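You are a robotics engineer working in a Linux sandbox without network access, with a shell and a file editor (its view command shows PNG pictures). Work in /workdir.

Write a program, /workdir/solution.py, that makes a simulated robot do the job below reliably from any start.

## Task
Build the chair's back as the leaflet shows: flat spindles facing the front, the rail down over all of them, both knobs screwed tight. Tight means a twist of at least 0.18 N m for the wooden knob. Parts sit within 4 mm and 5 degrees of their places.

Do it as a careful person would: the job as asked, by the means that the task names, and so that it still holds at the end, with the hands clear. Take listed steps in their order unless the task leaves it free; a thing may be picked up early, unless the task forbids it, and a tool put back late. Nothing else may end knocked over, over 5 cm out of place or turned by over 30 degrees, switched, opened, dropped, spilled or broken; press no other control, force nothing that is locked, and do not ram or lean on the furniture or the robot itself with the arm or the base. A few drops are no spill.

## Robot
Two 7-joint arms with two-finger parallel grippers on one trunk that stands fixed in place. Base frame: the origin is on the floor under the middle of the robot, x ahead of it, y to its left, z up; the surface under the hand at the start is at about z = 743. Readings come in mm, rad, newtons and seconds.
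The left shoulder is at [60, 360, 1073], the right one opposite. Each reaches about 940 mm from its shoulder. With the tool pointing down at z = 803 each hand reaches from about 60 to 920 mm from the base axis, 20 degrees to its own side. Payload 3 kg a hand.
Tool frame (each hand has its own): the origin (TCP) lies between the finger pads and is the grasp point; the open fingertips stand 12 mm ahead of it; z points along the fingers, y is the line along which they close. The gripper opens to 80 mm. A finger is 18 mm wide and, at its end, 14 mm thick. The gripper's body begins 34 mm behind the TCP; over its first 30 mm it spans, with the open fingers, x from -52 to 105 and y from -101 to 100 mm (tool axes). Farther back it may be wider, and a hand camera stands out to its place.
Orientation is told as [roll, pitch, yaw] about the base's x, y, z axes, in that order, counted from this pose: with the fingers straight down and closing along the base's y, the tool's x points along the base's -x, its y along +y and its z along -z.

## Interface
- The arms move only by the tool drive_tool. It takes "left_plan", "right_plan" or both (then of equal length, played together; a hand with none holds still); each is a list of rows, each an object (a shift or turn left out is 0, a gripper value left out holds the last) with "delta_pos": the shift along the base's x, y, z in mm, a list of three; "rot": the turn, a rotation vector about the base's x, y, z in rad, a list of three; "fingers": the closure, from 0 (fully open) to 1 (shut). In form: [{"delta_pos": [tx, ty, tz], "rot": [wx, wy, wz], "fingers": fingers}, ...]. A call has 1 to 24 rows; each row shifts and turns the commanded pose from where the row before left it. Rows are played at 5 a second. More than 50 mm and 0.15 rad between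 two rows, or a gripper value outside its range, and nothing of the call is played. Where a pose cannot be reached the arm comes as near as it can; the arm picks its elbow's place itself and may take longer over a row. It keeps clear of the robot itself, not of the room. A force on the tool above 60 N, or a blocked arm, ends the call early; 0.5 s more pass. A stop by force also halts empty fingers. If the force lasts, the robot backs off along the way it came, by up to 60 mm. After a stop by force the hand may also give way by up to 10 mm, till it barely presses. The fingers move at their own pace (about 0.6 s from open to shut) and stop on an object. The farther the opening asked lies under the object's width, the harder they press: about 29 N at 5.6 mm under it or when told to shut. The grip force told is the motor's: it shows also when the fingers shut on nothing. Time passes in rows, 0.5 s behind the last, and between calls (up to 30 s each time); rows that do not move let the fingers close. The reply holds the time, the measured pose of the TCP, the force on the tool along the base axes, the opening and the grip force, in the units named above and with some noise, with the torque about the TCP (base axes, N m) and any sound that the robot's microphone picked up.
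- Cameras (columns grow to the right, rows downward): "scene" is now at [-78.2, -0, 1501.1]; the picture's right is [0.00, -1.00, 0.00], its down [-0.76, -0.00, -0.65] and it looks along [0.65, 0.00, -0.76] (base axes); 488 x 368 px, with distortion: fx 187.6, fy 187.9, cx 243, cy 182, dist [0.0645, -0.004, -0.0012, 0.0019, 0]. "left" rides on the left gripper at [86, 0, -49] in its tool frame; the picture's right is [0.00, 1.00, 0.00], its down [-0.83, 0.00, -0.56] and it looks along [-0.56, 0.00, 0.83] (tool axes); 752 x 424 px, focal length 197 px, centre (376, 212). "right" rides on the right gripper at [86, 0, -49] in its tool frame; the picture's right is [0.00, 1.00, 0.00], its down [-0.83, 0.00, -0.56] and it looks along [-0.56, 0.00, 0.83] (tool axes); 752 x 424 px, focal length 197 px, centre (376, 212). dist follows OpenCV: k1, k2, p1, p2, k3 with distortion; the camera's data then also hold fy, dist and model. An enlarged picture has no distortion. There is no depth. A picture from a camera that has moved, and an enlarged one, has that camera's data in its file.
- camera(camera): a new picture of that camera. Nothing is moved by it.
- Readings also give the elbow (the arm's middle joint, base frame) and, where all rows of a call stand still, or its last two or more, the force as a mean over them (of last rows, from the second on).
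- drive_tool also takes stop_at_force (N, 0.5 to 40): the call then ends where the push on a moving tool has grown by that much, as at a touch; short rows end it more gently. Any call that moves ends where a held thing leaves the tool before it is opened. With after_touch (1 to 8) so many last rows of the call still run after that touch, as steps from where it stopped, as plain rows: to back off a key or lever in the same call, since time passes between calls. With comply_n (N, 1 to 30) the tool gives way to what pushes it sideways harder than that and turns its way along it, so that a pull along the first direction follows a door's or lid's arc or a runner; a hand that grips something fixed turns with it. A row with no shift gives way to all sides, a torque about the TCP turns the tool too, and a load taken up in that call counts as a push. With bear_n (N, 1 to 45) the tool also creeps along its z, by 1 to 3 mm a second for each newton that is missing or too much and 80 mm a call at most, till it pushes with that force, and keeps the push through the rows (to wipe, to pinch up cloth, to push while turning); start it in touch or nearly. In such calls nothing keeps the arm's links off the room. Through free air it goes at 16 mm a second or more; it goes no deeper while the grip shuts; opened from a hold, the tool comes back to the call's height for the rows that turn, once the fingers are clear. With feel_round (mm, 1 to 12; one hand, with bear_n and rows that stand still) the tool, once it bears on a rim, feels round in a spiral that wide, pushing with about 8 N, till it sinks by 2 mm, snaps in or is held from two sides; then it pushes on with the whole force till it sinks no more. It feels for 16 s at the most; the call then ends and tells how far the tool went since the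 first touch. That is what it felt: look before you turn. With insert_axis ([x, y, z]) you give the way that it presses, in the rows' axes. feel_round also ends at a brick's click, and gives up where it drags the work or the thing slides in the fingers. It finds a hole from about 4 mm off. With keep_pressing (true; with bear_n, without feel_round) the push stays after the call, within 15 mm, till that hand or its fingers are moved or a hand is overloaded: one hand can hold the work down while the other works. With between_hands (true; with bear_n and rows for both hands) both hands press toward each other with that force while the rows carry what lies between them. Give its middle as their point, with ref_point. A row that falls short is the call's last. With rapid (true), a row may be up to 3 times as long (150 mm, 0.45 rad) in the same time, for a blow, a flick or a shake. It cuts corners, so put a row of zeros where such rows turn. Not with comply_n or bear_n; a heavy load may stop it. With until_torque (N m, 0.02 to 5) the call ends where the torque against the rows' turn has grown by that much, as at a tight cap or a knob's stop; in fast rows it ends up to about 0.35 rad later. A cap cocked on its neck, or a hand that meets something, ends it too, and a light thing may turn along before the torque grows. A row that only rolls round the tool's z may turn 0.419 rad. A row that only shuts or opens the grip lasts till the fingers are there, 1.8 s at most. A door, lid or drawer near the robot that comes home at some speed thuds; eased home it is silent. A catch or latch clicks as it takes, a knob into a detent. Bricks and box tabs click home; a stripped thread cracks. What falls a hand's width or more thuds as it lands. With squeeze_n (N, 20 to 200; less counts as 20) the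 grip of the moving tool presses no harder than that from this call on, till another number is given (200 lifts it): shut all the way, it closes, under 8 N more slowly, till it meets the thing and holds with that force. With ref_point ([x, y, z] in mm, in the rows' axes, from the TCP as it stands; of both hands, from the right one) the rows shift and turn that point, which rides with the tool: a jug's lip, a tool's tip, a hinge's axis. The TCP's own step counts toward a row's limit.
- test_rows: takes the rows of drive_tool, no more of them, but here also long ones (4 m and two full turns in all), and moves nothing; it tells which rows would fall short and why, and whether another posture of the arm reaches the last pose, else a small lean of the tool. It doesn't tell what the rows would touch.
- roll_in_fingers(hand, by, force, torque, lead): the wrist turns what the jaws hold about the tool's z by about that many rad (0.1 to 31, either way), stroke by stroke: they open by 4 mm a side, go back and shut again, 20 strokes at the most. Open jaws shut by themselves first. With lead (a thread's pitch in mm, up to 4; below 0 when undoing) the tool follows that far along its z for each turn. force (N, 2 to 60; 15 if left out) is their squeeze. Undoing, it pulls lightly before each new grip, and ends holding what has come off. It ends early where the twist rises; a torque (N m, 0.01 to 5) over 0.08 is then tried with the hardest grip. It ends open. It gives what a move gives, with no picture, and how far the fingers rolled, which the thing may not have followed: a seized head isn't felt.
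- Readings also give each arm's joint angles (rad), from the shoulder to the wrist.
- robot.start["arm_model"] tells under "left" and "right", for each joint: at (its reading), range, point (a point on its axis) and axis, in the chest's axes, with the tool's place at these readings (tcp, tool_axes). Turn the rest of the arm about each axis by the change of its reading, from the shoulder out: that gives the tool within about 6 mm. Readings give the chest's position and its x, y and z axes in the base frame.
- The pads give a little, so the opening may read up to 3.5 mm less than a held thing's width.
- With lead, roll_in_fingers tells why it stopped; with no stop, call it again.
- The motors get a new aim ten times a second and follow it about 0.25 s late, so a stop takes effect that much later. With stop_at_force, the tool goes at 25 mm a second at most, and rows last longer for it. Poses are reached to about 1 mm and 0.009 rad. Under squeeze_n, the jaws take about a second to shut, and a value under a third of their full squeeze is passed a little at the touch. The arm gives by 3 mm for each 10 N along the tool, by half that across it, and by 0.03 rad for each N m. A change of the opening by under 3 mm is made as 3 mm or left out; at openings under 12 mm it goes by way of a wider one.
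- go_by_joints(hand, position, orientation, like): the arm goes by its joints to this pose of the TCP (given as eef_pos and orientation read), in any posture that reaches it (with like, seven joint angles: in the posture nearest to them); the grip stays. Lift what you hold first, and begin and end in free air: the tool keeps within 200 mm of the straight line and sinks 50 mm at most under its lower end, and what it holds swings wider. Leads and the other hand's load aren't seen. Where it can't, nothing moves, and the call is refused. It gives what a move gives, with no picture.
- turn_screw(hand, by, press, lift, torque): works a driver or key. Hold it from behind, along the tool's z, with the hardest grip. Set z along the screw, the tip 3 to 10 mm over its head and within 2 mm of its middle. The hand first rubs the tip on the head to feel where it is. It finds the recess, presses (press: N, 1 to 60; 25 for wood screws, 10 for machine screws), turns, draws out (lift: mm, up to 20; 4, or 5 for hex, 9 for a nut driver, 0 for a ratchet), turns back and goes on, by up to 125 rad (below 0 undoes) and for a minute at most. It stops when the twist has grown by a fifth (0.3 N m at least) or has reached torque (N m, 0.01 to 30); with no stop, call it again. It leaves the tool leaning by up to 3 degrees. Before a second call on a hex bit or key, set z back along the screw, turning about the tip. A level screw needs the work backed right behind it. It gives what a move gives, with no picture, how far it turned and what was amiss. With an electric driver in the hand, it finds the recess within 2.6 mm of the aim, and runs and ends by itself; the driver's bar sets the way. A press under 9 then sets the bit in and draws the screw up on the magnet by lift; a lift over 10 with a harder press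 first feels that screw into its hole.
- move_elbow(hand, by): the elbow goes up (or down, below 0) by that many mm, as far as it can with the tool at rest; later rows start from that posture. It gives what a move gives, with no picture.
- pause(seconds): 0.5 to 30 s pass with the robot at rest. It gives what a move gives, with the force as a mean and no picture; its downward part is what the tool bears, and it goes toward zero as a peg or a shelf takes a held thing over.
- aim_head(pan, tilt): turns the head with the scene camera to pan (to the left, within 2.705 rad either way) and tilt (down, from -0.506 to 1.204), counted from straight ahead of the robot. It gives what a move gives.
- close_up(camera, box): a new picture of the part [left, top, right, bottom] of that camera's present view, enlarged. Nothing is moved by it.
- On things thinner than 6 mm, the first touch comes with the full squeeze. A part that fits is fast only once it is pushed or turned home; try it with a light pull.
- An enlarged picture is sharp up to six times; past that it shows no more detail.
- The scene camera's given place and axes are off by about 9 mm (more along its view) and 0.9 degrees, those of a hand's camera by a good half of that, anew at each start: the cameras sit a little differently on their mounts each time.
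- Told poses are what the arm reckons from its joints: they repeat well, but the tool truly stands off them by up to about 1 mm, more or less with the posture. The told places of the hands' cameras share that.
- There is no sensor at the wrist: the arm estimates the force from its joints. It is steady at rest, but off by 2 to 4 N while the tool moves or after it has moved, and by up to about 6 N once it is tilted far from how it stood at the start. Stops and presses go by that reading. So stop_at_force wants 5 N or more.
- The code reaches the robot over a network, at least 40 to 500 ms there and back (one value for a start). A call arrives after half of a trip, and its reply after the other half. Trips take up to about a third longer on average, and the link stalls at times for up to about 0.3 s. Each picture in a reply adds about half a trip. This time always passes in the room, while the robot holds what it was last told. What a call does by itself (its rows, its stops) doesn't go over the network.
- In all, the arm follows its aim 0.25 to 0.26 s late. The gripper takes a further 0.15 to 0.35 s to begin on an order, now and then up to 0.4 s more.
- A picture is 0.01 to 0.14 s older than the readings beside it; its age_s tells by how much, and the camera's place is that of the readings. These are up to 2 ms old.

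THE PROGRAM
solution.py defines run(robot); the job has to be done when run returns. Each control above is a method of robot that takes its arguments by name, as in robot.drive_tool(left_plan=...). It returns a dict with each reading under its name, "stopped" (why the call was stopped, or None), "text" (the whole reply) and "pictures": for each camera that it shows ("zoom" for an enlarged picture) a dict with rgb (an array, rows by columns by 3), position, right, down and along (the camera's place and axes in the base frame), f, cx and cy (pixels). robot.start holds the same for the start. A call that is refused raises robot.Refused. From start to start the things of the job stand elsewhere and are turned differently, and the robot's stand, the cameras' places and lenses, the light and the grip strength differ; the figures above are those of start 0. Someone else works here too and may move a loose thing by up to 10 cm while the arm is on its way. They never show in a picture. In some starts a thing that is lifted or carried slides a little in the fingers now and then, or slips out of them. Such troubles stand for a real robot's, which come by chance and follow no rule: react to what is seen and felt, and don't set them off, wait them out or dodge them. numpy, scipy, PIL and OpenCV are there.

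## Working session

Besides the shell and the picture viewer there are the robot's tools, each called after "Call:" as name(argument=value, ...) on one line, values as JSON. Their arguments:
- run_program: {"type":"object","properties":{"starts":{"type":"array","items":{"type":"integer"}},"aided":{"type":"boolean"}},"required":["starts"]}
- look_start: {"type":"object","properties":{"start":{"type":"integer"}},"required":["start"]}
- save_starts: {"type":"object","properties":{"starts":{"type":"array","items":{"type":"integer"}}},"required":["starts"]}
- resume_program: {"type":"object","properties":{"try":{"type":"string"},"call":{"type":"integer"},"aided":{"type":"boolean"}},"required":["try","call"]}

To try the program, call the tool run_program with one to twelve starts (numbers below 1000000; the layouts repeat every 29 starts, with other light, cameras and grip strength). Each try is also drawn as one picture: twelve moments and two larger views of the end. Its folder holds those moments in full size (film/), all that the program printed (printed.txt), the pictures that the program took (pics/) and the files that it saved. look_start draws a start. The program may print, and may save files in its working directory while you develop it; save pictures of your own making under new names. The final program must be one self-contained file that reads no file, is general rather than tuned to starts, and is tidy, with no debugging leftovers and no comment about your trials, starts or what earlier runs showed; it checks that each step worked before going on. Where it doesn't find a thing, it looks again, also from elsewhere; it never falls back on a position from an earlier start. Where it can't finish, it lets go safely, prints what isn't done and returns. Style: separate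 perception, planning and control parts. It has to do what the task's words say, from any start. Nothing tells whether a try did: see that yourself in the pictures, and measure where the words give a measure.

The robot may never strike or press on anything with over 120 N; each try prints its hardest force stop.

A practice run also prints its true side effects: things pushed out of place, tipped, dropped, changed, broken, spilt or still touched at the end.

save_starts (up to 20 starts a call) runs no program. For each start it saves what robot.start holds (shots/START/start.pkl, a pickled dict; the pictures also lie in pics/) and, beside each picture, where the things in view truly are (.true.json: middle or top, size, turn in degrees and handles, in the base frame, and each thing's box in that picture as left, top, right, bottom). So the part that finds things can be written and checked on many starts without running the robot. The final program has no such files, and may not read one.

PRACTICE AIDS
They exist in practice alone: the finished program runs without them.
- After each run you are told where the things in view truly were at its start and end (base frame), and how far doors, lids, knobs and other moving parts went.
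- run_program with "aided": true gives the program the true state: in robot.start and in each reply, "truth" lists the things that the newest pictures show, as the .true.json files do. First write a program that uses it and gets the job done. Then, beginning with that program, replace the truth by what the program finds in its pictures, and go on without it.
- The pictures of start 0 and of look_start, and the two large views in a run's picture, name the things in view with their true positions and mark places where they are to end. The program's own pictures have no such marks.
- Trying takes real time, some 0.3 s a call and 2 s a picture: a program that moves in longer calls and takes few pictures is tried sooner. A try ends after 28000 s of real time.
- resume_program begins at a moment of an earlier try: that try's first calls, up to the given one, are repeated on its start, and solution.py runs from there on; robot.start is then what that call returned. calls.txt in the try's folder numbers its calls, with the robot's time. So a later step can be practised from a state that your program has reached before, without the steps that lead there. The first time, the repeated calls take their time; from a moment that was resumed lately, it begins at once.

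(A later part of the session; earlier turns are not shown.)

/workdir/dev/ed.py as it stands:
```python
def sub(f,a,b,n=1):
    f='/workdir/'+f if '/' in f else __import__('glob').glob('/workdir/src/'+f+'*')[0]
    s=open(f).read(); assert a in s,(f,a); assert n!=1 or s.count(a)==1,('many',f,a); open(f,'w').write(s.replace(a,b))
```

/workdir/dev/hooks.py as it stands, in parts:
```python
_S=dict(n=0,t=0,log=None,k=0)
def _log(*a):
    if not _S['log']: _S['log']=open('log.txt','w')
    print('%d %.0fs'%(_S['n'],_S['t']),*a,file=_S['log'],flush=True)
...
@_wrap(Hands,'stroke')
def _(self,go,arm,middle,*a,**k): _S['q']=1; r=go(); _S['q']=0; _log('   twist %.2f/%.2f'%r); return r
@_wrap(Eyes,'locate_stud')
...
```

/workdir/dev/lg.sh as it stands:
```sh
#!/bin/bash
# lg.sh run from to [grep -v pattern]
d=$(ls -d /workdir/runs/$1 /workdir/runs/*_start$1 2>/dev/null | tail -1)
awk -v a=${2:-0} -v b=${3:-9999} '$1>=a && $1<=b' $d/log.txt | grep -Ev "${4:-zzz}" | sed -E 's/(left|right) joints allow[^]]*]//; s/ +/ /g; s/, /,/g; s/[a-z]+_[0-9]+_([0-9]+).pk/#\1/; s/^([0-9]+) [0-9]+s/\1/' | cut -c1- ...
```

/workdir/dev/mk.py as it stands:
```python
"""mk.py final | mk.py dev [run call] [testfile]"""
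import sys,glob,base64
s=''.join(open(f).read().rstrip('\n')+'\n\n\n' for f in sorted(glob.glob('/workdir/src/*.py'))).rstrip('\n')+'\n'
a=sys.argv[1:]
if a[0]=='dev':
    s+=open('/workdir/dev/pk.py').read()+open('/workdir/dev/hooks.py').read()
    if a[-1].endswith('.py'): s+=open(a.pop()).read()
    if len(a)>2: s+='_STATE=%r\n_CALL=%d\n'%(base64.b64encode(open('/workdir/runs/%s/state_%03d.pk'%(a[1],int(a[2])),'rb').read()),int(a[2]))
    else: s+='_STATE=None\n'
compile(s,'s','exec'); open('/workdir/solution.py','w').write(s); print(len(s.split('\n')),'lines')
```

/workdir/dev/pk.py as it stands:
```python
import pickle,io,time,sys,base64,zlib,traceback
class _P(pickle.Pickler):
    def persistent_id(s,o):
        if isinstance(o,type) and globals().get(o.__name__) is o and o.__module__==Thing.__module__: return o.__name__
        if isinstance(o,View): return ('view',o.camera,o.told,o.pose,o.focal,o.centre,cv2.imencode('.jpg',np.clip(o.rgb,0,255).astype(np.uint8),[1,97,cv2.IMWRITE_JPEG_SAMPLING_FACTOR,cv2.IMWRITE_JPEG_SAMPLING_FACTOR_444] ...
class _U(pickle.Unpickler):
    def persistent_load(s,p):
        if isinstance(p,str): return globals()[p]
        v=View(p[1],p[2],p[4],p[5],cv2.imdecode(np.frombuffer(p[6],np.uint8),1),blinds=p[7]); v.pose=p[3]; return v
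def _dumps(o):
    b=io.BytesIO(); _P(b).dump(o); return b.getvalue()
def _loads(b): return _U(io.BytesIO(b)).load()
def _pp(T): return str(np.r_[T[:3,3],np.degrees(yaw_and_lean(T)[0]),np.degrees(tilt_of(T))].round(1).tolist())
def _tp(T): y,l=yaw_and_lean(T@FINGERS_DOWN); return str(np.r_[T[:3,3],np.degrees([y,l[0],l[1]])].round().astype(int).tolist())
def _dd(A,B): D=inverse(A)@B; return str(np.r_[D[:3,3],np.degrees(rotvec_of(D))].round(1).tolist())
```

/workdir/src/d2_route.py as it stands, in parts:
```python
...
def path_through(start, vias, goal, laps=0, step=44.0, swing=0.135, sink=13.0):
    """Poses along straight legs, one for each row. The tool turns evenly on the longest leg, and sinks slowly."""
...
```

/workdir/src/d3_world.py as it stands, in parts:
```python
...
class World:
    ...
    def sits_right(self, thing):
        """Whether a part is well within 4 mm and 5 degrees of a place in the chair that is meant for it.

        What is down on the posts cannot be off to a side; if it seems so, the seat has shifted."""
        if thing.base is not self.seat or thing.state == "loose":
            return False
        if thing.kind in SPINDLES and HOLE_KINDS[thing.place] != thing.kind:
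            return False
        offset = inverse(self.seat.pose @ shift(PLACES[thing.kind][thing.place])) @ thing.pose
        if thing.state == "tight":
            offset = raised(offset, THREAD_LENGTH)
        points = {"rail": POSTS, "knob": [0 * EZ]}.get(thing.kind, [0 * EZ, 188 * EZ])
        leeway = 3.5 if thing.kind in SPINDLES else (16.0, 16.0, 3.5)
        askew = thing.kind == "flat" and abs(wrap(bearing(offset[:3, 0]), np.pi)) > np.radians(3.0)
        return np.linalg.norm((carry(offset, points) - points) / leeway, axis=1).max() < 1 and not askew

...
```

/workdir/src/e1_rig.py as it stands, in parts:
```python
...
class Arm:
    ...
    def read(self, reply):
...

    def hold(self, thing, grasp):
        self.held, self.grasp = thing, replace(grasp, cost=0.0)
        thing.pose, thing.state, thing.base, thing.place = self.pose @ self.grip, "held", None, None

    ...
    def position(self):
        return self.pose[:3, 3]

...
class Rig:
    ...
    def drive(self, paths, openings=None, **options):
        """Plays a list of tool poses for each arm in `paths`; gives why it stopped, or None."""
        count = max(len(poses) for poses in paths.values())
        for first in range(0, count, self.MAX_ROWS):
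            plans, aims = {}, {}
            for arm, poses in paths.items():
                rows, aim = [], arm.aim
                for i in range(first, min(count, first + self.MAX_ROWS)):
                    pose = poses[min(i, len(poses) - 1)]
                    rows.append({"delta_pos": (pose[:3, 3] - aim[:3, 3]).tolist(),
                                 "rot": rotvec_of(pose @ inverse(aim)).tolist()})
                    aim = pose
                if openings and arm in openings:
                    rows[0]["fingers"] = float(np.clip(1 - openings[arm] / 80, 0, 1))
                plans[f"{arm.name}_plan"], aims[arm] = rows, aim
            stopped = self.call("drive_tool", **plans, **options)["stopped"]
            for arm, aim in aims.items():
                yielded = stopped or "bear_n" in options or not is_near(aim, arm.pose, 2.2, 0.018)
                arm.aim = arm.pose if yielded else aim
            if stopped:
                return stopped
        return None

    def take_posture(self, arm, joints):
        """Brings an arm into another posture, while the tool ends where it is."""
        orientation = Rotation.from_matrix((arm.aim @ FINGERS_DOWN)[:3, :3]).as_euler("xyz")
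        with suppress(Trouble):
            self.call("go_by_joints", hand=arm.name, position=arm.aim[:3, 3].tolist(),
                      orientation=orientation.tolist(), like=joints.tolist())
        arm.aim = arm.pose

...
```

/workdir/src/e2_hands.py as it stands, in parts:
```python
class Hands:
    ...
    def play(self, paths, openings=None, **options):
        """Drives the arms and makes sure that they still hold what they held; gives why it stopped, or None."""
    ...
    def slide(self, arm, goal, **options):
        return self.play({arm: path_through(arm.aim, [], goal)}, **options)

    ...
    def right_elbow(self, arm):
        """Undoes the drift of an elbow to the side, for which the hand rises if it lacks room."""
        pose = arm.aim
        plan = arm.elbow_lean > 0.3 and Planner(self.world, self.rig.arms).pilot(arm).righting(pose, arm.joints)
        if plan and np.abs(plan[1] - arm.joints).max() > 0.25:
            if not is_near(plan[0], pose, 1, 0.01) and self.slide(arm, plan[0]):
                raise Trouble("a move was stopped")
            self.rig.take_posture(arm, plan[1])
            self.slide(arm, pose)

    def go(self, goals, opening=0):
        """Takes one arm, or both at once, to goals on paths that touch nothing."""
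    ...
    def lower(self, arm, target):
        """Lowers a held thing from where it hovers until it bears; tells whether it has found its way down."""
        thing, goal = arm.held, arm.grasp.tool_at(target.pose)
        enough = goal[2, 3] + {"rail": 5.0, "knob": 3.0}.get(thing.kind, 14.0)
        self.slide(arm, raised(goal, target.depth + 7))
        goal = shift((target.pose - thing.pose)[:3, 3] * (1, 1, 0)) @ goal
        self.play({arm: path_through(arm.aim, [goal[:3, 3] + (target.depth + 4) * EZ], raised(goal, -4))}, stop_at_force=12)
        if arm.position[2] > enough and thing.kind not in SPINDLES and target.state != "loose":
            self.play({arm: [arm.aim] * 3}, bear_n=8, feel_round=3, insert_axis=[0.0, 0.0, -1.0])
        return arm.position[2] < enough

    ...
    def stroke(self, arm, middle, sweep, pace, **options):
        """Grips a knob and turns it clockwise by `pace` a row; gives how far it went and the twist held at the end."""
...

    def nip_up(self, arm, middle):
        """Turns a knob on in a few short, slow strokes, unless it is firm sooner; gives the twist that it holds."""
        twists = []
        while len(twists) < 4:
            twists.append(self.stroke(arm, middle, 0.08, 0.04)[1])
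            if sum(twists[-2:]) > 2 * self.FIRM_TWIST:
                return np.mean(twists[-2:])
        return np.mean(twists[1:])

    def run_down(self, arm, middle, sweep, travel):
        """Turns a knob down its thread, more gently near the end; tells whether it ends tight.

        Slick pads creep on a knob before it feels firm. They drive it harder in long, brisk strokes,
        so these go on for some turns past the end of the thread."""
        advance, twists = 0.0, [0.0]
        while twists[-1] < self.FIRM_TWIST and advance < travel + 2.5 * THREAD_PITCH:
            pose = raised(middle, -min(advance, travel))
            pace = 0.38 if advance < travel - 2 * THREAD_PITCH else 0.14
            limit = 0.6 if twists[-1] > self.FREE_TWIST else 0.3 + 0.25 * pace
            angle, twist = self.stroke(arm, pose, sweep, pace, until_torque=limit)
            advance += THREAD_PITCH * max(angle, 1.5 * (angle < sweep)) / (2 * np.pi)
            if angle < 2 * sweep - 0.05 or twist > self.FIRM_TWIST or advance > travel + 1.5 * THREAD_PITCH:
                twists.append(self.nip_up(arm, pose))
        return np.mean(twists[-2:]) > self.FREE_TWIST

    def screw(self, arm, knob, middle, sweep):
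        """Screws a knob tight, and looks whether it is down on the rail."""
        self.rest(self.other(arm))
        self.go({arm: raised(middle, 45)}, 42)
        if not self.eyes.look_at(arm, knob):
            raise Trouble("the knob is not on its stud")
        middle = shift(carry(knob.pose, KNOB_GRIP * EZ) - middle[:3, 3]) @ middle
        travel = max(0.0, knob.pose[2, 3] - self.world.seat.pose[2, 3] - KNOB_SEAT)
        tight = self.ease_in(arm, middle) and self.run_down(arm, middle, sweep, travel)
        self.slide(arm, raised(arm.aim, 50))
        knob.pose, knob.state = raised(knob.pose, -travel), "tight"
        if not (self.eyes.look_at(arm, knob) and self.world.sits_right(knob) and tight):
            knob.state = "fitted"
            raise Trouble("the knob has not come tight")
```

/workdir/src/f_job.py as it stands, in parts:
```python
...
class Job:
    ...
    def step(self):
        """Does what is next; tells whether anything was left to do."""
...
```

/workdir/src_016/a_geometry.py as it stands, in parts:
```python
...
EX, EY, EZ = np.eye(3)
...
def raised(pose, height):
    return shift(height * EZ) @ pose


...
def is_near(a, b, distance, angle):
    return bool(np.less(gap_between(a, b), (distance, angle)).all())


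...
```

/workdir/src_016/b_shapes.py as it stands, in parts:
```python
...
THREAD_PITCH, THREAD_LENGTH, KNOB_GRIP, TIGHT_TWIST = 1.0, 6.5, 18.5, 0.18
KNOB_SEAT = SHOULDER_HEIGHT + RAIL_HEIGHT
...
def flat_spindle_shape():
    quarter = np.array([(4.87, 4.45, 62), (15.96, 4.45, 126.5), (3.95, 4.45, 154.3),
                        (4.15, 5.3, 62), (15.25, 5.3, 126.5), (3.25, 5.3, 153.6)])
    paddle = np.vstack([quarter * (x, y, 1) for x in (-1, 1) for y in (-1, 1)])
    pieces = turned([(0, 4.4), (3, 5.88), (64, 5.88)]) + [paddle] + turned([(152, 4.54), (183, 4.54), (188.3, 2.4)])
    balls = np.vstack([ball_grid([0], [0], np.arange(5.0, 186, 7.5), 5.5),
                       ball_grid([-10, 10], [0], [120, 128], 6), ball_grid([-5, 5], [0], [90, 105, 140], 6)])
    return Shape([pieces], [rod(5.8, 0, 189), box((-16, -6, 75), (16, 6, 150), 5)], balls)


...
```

```bash
cd /workdir && n=$(grep "PUT.*knob" runs/020_start10/log.txt | tail -1 | cut -d' ' -f1); dev/lg.sh 020_start10 $n $((n+16)) | cut -c1-150; dev/lg.sh 020_start10 $((n+17)) 999 "resync" | awk '/true/{for(i=3;i<=NF;i++) if($i~/^w7/){split($i,a,":"); printf "%d ",a[2]}} /twist/{printf "[%s] ",$3} /stopped/{printf "S "} /heard/{print}' ; echo;  dev/lg.sh 020_start4 0 999 "resync" | awk '/SCREW/{on++} on==1&&/true/{for(i=3;i<=NF;i++) if($i~/^w5/){split($i,a,":"); printf "%d ",a[2]}} on==1&&/twist/{printf "[%s] ",$3} on==1&&/stopped/{printf "S "} /heard/{print}' | cut -c170-
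```

```text
369 PUT left knob fitted 0 [779,-47,996,-32,0,-16] 996.1
370 true w776,-45:-92.0
371 true w775,-45:-92.0
372 stud True 0.89/98 [-0.4,0.8,0.0,0.0,0.0,0.0] #54
372 inhand knob True 0.78/102 [-0.1,0.5,-1.3,0.2,0.3,0.0] 1 #55
373 true w781,-49:-92.0
374 true w780,-49:-92.0
374 . stop l[780,-49,1002,-32,0,-17] z1002.4 o28.8 F[-2,1,0] T0.24 stopped in row 4 (left hand): the force on the tool changed by as much as was asked
375 true c606,67:178.0 w779,-48:-92.0
375 . bear feel inse l[780,-48,996,-32,0,-16] z996.0 o28.8 F[-2,0,1] T-0.03 the left tool went since the first touch: [-0.2,0.9,-6.5] stopped in row 3
375 lower knob True [0.0,0.1,-1.5,0.2,-0.0,-0.1]
376 . l[780,-48,996,-32,0,-16] z995.8 o50.8 F[-3,1,0] T-0.04 
379 locate knob True 0.90/146 [-0.3,0.1,0.1,0.0,0.0,0.0] #56
379 -> fitted [779.5,-47.8,977.7,-2.0,0.0]
379 SCREW right [779,-48,996,23,0,-9] 0.9
381 J l j3 -0.8>-0.3 z1230 [-0.1,0.3,0.0] 
385 locate knob True 0.90/161 [-0.0,0.1,-1.2,0.0,0.0,0.0] #57
165 [1.80/0.07] 61 [1.80/-0.03] 61 -42 [1.80/0.02] -145 [1.80/0.08] 112 [1.80/0.02] 9 [1.80/-0.01] -95 [1.80/-0.03] 162 [1.80/0.00] 59 [1.80/-0.03] -44 [1.80/0.00] -147 [1.80/0.01] 109 [1.80/0.01] 6 [1.80/0.01] -98 [1.80/-0.03] 159 [1.80/-0.03] 56 [1.80/-0.04] -47 [1.80/-0.10] -150 [1.80/-0.06] 107 [1.80/-0.06] 106 3 [1.80/-0.03] -99 [1.80/0.17] -96 S [0.09/-0.21] [0.16/0.20] [0.14/0.21] -100 [0.16/0.36] [0.16/0.23] -114 [1.80/0.18] S [0.58/-0.41] [0.16/0.25] [0.16/0.30] [0.14/0.15] [0.16/0.31] -115 [1.80/0.16] [0.16/0.25] [0.16/0.27] [0.16/0.30] [0.16/0.24] -113 S [0.63/-0.35] [0.16/0.25] [0.16/0.22] [0.16/0.25] [0.16/0.33] -112 S [1.26/-0.47] [0.14/0.20] [0.16/0.22] [0.16/0.19] [0.16/0.21] S [0.57/-0.36] [0.14/0.25] [0.16/0.24] [0.16/0.26] [0.16/0.11] [1.80/0.16] [0.16/0.17] [0.16/0.14] [0.16/0.25] [0.16/0.28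] 
-100 -117 [3.80/0.31] [0.16/0.21] [0.16/0.06] -117 [0.16/0.15] [0.16/0.13] -120 [3.80/0.25] [3.80/0.24] -120 [0.16/0.21] [0.16/0.12] [0.16/0.08] [0.16/0.09] -121 [3.80/0.16] [0.16/0.09] [0.16/0.15] [0.16/0.17] [0.16/0.16] [3.80/0.10] [0.16/0.20] [0.16/0.06] [0.16/0.16] [0.16/0.17] 1 0 1 1 1 1 
```

```bash
cd /workdir && cat >> dev/ed.py <<'E'
def between(f,a,b,new):
    f=__import__('glob').glob('/workdir/src/'+f+'*')[0]; s=open(f).read(); i=s.index(a); j=s.index(b,i) if b else len(s)
    open(f,'w').write(s[:i]+new+s[j:])
E
cat > /tmp/e.py <<'E'
import sys; sys.path.insert(0,'/workdir/dev')
from ed import *
sub('b_','''[(4.87, 4.45, 62), (15.96, 4.45, 126.5), (3.95, 4.45, 154.3),
                        (4.15, 5.3, 62), (15.25, 5.3, 126.5), (3.25, 5.3, 153.6)]''','''[(4.65, 4.45, 62), (15.25, 4.45, 126.5), (3.8, 4.45, 154.3),
                        (3.95, 5.3, 62), (14.55, 5.3, 126.5), (3.1, 5.3, 153.6)]''')
sub('d3','np.radians(3.0)','np.radians(2.3)')
sub('e2','"knob": 3.0}','"knob": 3.5}')
sub('e2','''        self.play({arm: path_through(arm.aim, [goal[:3, 3] + (target.depth + 4) * EZ], raised(goal, -4))}, stop_at_force=12)
''','''        descent = path_through(arm.aim, [goal[:3, 3] + (target.depth + 4) * EZ], raised(goal, -4))
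        if self.play({arm: descent}, stop_at_force=12) and arm.position[2] > enough:
            self.slide(arm, descent[-1], stop_at_force=12)
''')
sub('e2','''            self.rig.take_posture(arm, plan[1])
            self.slide(arm, pose)
''','''            self.rig.take_posture(arm, plan[1])
            if not is_near(arm.aim, pose, 1, 0.01):
                self.slide(arm, pose)
''')
sub('e1','''        arm.aim = arm.pose

    def camera_at''','''        arm.expect(arm.aim)

    def camera_at''')
sub('e1','''                yielded = stopped or "bear_n" in options or not is_near(aim, arm.pose, 2.2, 0.018)
                arm.aim = arm.pose if yielded else aim
''','''                arm.expect(arm.pose if stopped or "bear_n" in options else aim)
''')
sub('e1','''    def hold(self''','''    def expect(self, aim):
        """Notes the pose that the arm was told, or the measured one if it stays off that with nothing in its way."""
        give = 0.3 * max(0.0, np.linalg.norm(self.force) - 3)
        self.aim = aim if is_near(aim, self.pose, 2.2 + give, 0.018) else self.pose

    def hold(self''')
between('e2','    def nip_up','    def screw(','''    def nip_up(self, arm, middle):
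        """Turns a knob on in a few short strokes, unless it is firm sooner; gives the twist that it holds.

        Slick pads creep on a knob before it feels firm; they drive it harder in the longer, brisker strokes."""
        twists = [0.0]
        for sweep in (0.08, 0.08, 0.15, 0.27, 0.27, 0.27):
            twists.append(self.stroke(arm, middle, sweep, sweep / 2)[1])
            surest = max(np.mean(twists[-2:]), twists[-1] - 2 * self.FREE_TWIST)
            if surest > self.FIRM_TWIST:
                return surest
        return np.mean(twists[2:])

    def run_down(self, arm, middle, sweep, travel):
        """Turns a knob down its thread; tells whether it ends tight.

        The last turn is slow, since a stop from speed jolts the chair and with it the spindles."""
        advance, lead = 0.0, THREAD_PITCH / (2 * np.pi)
        while advance < travel + 3 * THREAD_PITCH:
            pose = raised(middle, -min(advance, travel))
            pace = 0.38 if advance + 2 * sweep * lead < travel - THREAD_PITCH else 0.055
            angle, twist = self.stroke(arm, pose, sweep, pace, until_torque=0.3 + 0.25 * pace)
            advance += lead * (angle if angle > sweep else 2.0)
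            if angle < 2 * sweep - 0.05 or twist > self.FIRM_TWIST or advance > travel + THREAD_PITCH / 2:
                enough = self.FREE_TWIST if advance > travel + THREAD_PITCH else self.FIRM_TWIST
                if self.nip_up(arm, pose) > enough:
                    return True
        return False

''')
sub('e2','''        travel = max(0.0, knob.pose[2, 3] - self.world.seat.pose[2, 3] - KNOB_SEAT)
''','''        height = knob.pose[2, 3] - self.world.seat.pose[2, 3] - KNOB_SEAT
        travel = THREAD_LENGTH if height > THREAD_LENGTH - 2 else max(0.0, height - 1)
''')
sub('dev/hooks.py',"""_S['q']=1; r=go(); _S['q']=0; _log('   twist %.2f/%.2f'%r); return r""","""_S['q']=1; r=go(); _S['q']=0; _log('   twist %.2f/%.2f'%r); return r""")
E
python3 /tmp/e.py; cat > dev/test_one.py <<'E'
def _test(job):
    job.step(); job.wind_up=lambda:0
E
cat > dev/kt.sh <<'E'
#!/bin/bash
# true knob and flat yaws through the screwing
for d in "$@"; do echo -n "== $d"; awk '/SCREW/{printf "\n %s sw%s:",$4,$11; on=1; tot=0; x=substr($5,2)+0; y=$6+0; y0=""} on&&/ true /{for(i=4;i<=NF;i++){split(substr($i,2),a,"[,:]"); if($i~/^w/&&(a[1]-x)^2+(a[2]-y)^2<400) w=a[3]+0; if($i~/^f/) printf " f%d",a[3]}} !on&&/ true /&&/ w/{split($NF,a,":"); w=a[2]+0} on&&y0==""{y0=w; printf " from %d",w} on&&/stopped/{st=1} on&&/twist/{split($4,a,"/"); tot+=a[1]; if(tot>35||st) printf " %s%s@%d",st?"S":(a[1]>.6?"L":""),a[2],(y0-w+540)%360-180; st=0} on&&/heard/{printf " HEARD"} /follow|TROUBLE|END|TAKE/{on=0}' /workdir/runs/$d/log.txt; echo; done
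E
chmod +x dev/kt.sh; grep SCREW runs/020_start4/log.txt; python3 dev/mk.py dev 020_start23 281 dev/test_one.py
```

```text
284 393s SCREW left [586, 125, 984, -69, 0, 0] 1.9
464 696s SCREW right [568, -230, 984, 59, 0, 0] 1.9
2439 lines
```

Call:
resume_program(try="020_start23", call=281, aided=true)

```text
start 23: the program ran to its end; ended at 522 s after 53 calls; force stops 0; side effects: none; picture: runs/021_start23/film.png
truly, at the start (base frame, mm): chair seat middle [534.0, -135.0, 864.0], turned 93.0 degrees; round spindle middle [376.0, -432.0, 852.0], turned -94.0 degrees; flat spindle middle [568.0, -447.0, 852.0], turned -118.0 degrees; round spindle middle [424.0, -436.0, 852.0], turned -94.0 degrees; flat spindle middle [616.0, -451.0, 852.0], turned -94.0 degrees; round spindle middle [472.0, -440.0, 852.0], turned -94.0 degrees; flat spindle middle [855.0, -315.0, 753.0], turned 23.0 degrees; round spindle middle [520.0, -444.0, 852.0], turned -94.0 degrees; top rail middle [592.0, 157.0, 765.0], turned -2.0 degrees; wooden knob middle [409.0, 260.0, 761.0], turned -115.0 degrees; wooden knob middle [613.0, 240.0, 761.0], turned -87.0 degrees; spindle block middle [520.0, -444.0, 765.0], turned -4.0 degrees; leaflet middle [918.0, 233.0, 880.0], turned -89.0 degrees
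truly, at the end (base frame, mm): chair seat middle [535.0, -135.0, 864.0], turned 93.0 degrees; round spindle middle [400.0, -11.0, 852.0], turned -86.0 degrees; flat spindle middle [400.0, -231.0, 852.0], turned -85.0 degrees; round spindle middle [416.0, -274.0, 852.0], turned -72.0 degrees; flat spindle middle [385.0, -144.0, 852.0], turned -85.0 degrees; round spindle middle [390.0, -188.0, 852.0], turned -72.0 degrees; flat spindle middle [390.0, -56.0, 852.0], turned -86.0 degrees; round spindle middle [385.0, -100.0, 852.0], turned -72.0 degrees; top rail middle [413.0, -142.0, 950.0], turned 93.0 degrees; wooden knob middle [416.0, 36.0, 982.0], turned -142.0 degrees; wooden knob middle [613.0, 240.0, 761.0], turned -87.0 degrees
```

```bash
cd /workdir && ls && ls src dev && wc -l src/* && cat dev/mk.py && cat dev/hooks.py
```

```text
dev
pics
runs
shots
solution.py
src
src_016
start0
view
dev:
ba.py
c1.py
c2.py
c3.py
c4.py
c5.py
c6.py
cal.pkl
cal0L.pkl
cal0R.pkl
ds.py
e1.py
e2.py
e3.py
e4.py
e5.py
e6.py
e7.py
ed.py
f1.py
f2.py
f3.py
fe.py
fy.py
g1.py
g2.py
g3.py
g4.py
g5.py
grid.py
h1.py
h2.py
h3.py
h4.py
hooks.py
kn.py
kt.sh
lay.py
lg.sh
mk.py
mont.py
p1.py
p2.py
p3.py
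p4.py
p5.py
par.sh
pk.py
t1.py
t2.py
t3.py
t4.py
t5.py
t6.py
t7.py
test_ik.py
test_knob.py
test_one.py
tv.py
tw.sh
v.py
vis.py
vs.py
xlib.py

src:
a_geometry.py
b_shapes.py
c1_view.py
c2_fit.py
c3_survey.py
c4_eyes.py
d1_kin.py
d2_route.py
d3_world.py
d4_plan.py
e1_rig.py
e2_hands.py
f_job.py
   116 src/a_geometry.py
   231 src/b_shapes.py
    98 src/c1_view.py
   210 src/c2_fit.py
   296 src/c3_survey.py
   127 src/c4_eyes.py
    89 src/d1_kin.py
   136 src/d2_route.py
   137 src/d3_world.py
   329 src/d4_plan.py
   147 src/e1_rig.py
   243 src/e2_hands.py
   156 src/f_job.py
  2315 total
"""mk.py final | mk.py dev [run call] [testfile]"""
import sys,glob,base64
s=''.join(open(f).read().rstrip('\n')+'\n\n\n' for f in sorted(glob.glob('/workdir/src/*.py'))).rstrip('\n')+'\n'
a=sys.argv[1:]
if a[0]=='dev':
    s+=open('/workdir/dev/pk.py').read()+open('/workdir/dev/hooks.py').read()
    if a[-1].endswith('.py'): s+=open(a.pop()).read()
    if len(a)>2: s+='_STATE=%r\n_CALL=%d\n'%(base64.b64encode(open('/workdir/runs/%s/state_%03d.pk'%(a[1],int(a[2])),'rb').read()),int(a[2]))
    else: s+='_STATE=None\n'
compile(s,'s','exec'); open('/workdir/solution.py','w').write(s); print(len(s.split('\n')),'lines')
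_S=dict(n=0,t=0,log=None,k=0)
def _log(*a):
    if not _S['log']: _S['log']=open('log.txt','w')
    print('%d %.0fs'%(_S['n'],_S['t']),*a,file=_S['log'],flush=True)
def _wrap(cls,name):
    def deco(f):
        old=getattr(cls,name); setattr(cls,name,lambda self,*a,**k:f(self,lambda:old(self,*a,**k),*a,**k))
    return deco
def _save(tag,o):
    _S['k']+=1; n='%s_%03d_%d.pk'%(tag,_S['n'],_S['k']); open(n,'wb').write(_dumps(o)); return n
@_wrap(Rig,'call')
def _(self,go,control,**k):
    _S['n']+=1; q0={h:a.joints for h,a in self.arms.items()}; r=go(); _S['t']=r.get('clock',_S['t']); _S['r']=r
    if r.get('truth'):
        T=' '.join('%s%d,%d:%s'%(x['name'][0],x['centre'][0],x['centre'][1],x['yaw']) for x in r['truth'] if x['name'] in('chair seat','flat spindle') or (x['name']=='wooden knob' and x['centre'][2]>900)).split()
        new=[x for x in T if x not in _S.setdefault('T',set())]; _S['T']|=set(T)
        if new: _log('      true',*new)
    if control=='go_by_joints': _log('     J',k['hand'][0],'j3 %.1f>%.1f'%(q0[k['hand']][2],self.arms[k['hand']].joints[2]),'z%.0f'%k['position'][2],(self.arms[k['hand']].position-k['position']).round(1).tolist(),r['stopped'] or '','LEANT' if 'leant' in r['text'] else '')
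    elif control!='close_up' and not (_S.get('q') and not r['stopped'] and 'heard' not in r['text']):
        o={x:y for x,y in k.items() if 'plan' not in x}; h=[x for x in HANDS if x+'_plan' in k or k.get('hand')==x]
        ex=[l for l in r['text'].split('\n') if l and not l.startswith(('left_','right_','clock','chest','head','left joints','right joints','stops so far'))]
        if o or r['stopped'] or ex or any(len(k.get(x+'_plan',''))==1 and 'fingers' in k[x+'_plan'][0] for x in h):
            _log('     .',*[x[:4] for x in o],*[('%s%s z%.1f o%s F%s T%s'%(x[0],_tp(self.arms[x].pose),self.arms[x].position[2],r[x+'_opening'],[round(f) for f in r[x+'_wrist_force']],r[x+'_torque'][2])).replace(', ',',') for x in h],' '.join(ex)[:150])
    return r
@_wrap(Rig,'drive')
def _(self,go,paths,*a,**k):
    r=go()
    for arm,P in paths.items():
        if not r and not k and arm.aim is arm.pose: _log('     resync',arm.name[0],_dd(P[-1],arm.pose))
    return r
@_wrap(Eyes,'locate')
def _(self,go,thing,views,*a):
    n=_save('loc',(thing,views,self.world)) if len(views)<3 else 'OV'; P=thing.pose; r=go(); _log('   locate',thing.kind,r,'%.2f/%d'%_S['fit'],_dd(P,thing.pose),n); return r
@_wrap(Eyes,'locate_in_hand')
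def _(self,go,arm,views):
    n=_save('hand',(arm.held,views,self.world,arm.pose)); P=arm.held.pose; r=go(); _log('   inhand',arm.held.kind,r,'%.2f/%d'%_S['fit'],_dd(P,arm.held.pose),len(views),n); return r
@_wrap(Eyes,'take_stock')
def _(self,go,views):
    n=_save('stock',(None,views,self.world)); t=time.process_time(); r=go(); _log('   stock',r,'missing',self.world.missing(),' '.join(t.kind[:2]+t.state[0]+str(t.place if t.place is not None else '') for t in self.world.things),n,'%.0fcpu'%(time.process_time()-t))
    _log('   ',*[t.kind[:2]+_pp(t.pose) for t in self.world.things if t.state=='loose']); return r
@_wrap(Eyes,'calibrate')
def _(self,go,seat,views):
    n=_save('cal',(seat,views,self.world)); r=go(); _log('   calibrate',r,_S.get('cal'),_pp(seat.pose),n); return r
_best,_cal=best,calibrate
def best(f):
    r=_best(f); _S['fit']=(r.match,r.count); return r
def calibrate(seat,s):
    r=_cal(seat,s); _S['cal']=(len(s),round(r[1],2)); return r
@_wrap(Hands,'take')
def _(self,go,arm,thing,grasp): _log('TAKE',arm.name,thing.kind,thing.state,thing.base and thing.base.kind,thing.place,_tp(grasp.tool_to_take(thing)),'at %.0f w %.1f'%(inverse(grasp.grip)[2,3],grasp.width)); return go()
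@_wrap(Hands,'put')
def _(self,go,arm,target):
    t=arm.held; _log('PUT',arm.name,t.kind,target.state,target.place,_tp(arm.grasp.tool_at(target.pose)),'%.1f'%arm.grasp.tool_at(target.pose)[2,3]); r=go(); _log('   ->',t.state,_pp(t.pose)); return r
@_wrap(Hands,'hand_over')
def _(self,go,arm,target): _log('HANDOVER',arm.name,_tp(arm.grasp.tool_at(target.pose)),_tp(target.next_hold.tool_at(target.pose))); return go()
@_wrap(Hands,'drag')
def _(self,go,arm,pose,offset): _log('DRAG',arm.name,_tp(pose),offset.round()); return go()
@_wrap(Hands,'screw')
def _(self,go,arm,knob,middle,sweep): _log('SCREW',arm.name,_tp(middle),sweep); return go()
@_wrap(Hands,'stroke')
def _(self,go,arm,middle,*a,**k): _S['q']=1; r=go(); _S['q']=0; _log('   twist %.2f/%.2f'%r); return r
@_wrap(Eyes,'locate_stud')
def _(self,go,place,views):
    P=self.world.seat.pose; n=_save('stud',(Thing('stud',P@shift(POSTS[place])),views,self.world)); r=go(); _log('   stud',r,'%.2f/%d'%_S['fit'],_dd(P,self.world.seat.pose),n); return r
@_wrap(Eyes,'follow_seat')
def _(self,go,views):
    P=self.world.seat.pose; r=go(); _log('   follow',r,'%.2f/%d'%_S['fit'],_dd(P,self.world.seat.pose)); return r
@_wrap(Eyes,'is_there')
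def _(self,go,thing,views):
    r=go()
    if _S['fit'][0]<0.55: _log('   there',thing.kind,thing.place,r,'%.2f/%d'%_S['fit'])
    return r
@_wrap(Hands,'lower')
def _(self,go,arm,target):
    r=go(); _log('   lower',arm.held.kind,r,_dd(target.pose,arm.held.pose)); return r
@_wrap(Hands,'go')
def _(self,go,goals,*a):
    try: return go()
    except Trouble:
        for arm,g in goals.items(): _log('   go failed',arm.name,_tp(g),'at',_tp(arm.pose),arm.joints.round(2).tolist())
        raise
    finally:
        for arm in goals:
            if abs(arm.joints[2])>1.0: _log('   elbow',arm.name,arm.joints.round(2).tolist(),_S['r'].get(arm.name+'_elbow'))
@_wrap(Job,'step')
def _(self,go):
    r,self.rig.robot=self.rig.robot,None; L=self.rig.lenses; self.rig.lenses={k:{**v,'rgb':0*v['rgb']} for k,v in L.items()}
    open('state_%03d.pk'%_S['n'],'wb').write(zlib.compress(_dumps(self))); self.rig.robot=r
    try: return go()
    except Trouble as t: _log('TROUBLE',t); raise
def run(robot):
    t0=time.time()
    if _STATE:
        job=_loads(zlib.decompress(base64.b64decode(_STATE))); job.rig.robot=robot; _S['n']=_CALL
    else: job=Job(robot)
    try: (globals().get('_test') or Job.build)(job); job.wind_up()
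    except Exception: _log(traceback.format_exc()); print(traceback.format_exc()[-400:])
    _log('END',' '.join(t.kind[:2]+t.state[0] for t in job.world.things),'real %.0f cpu %.0f'%(time.time()-t0,time.process_time()))
```

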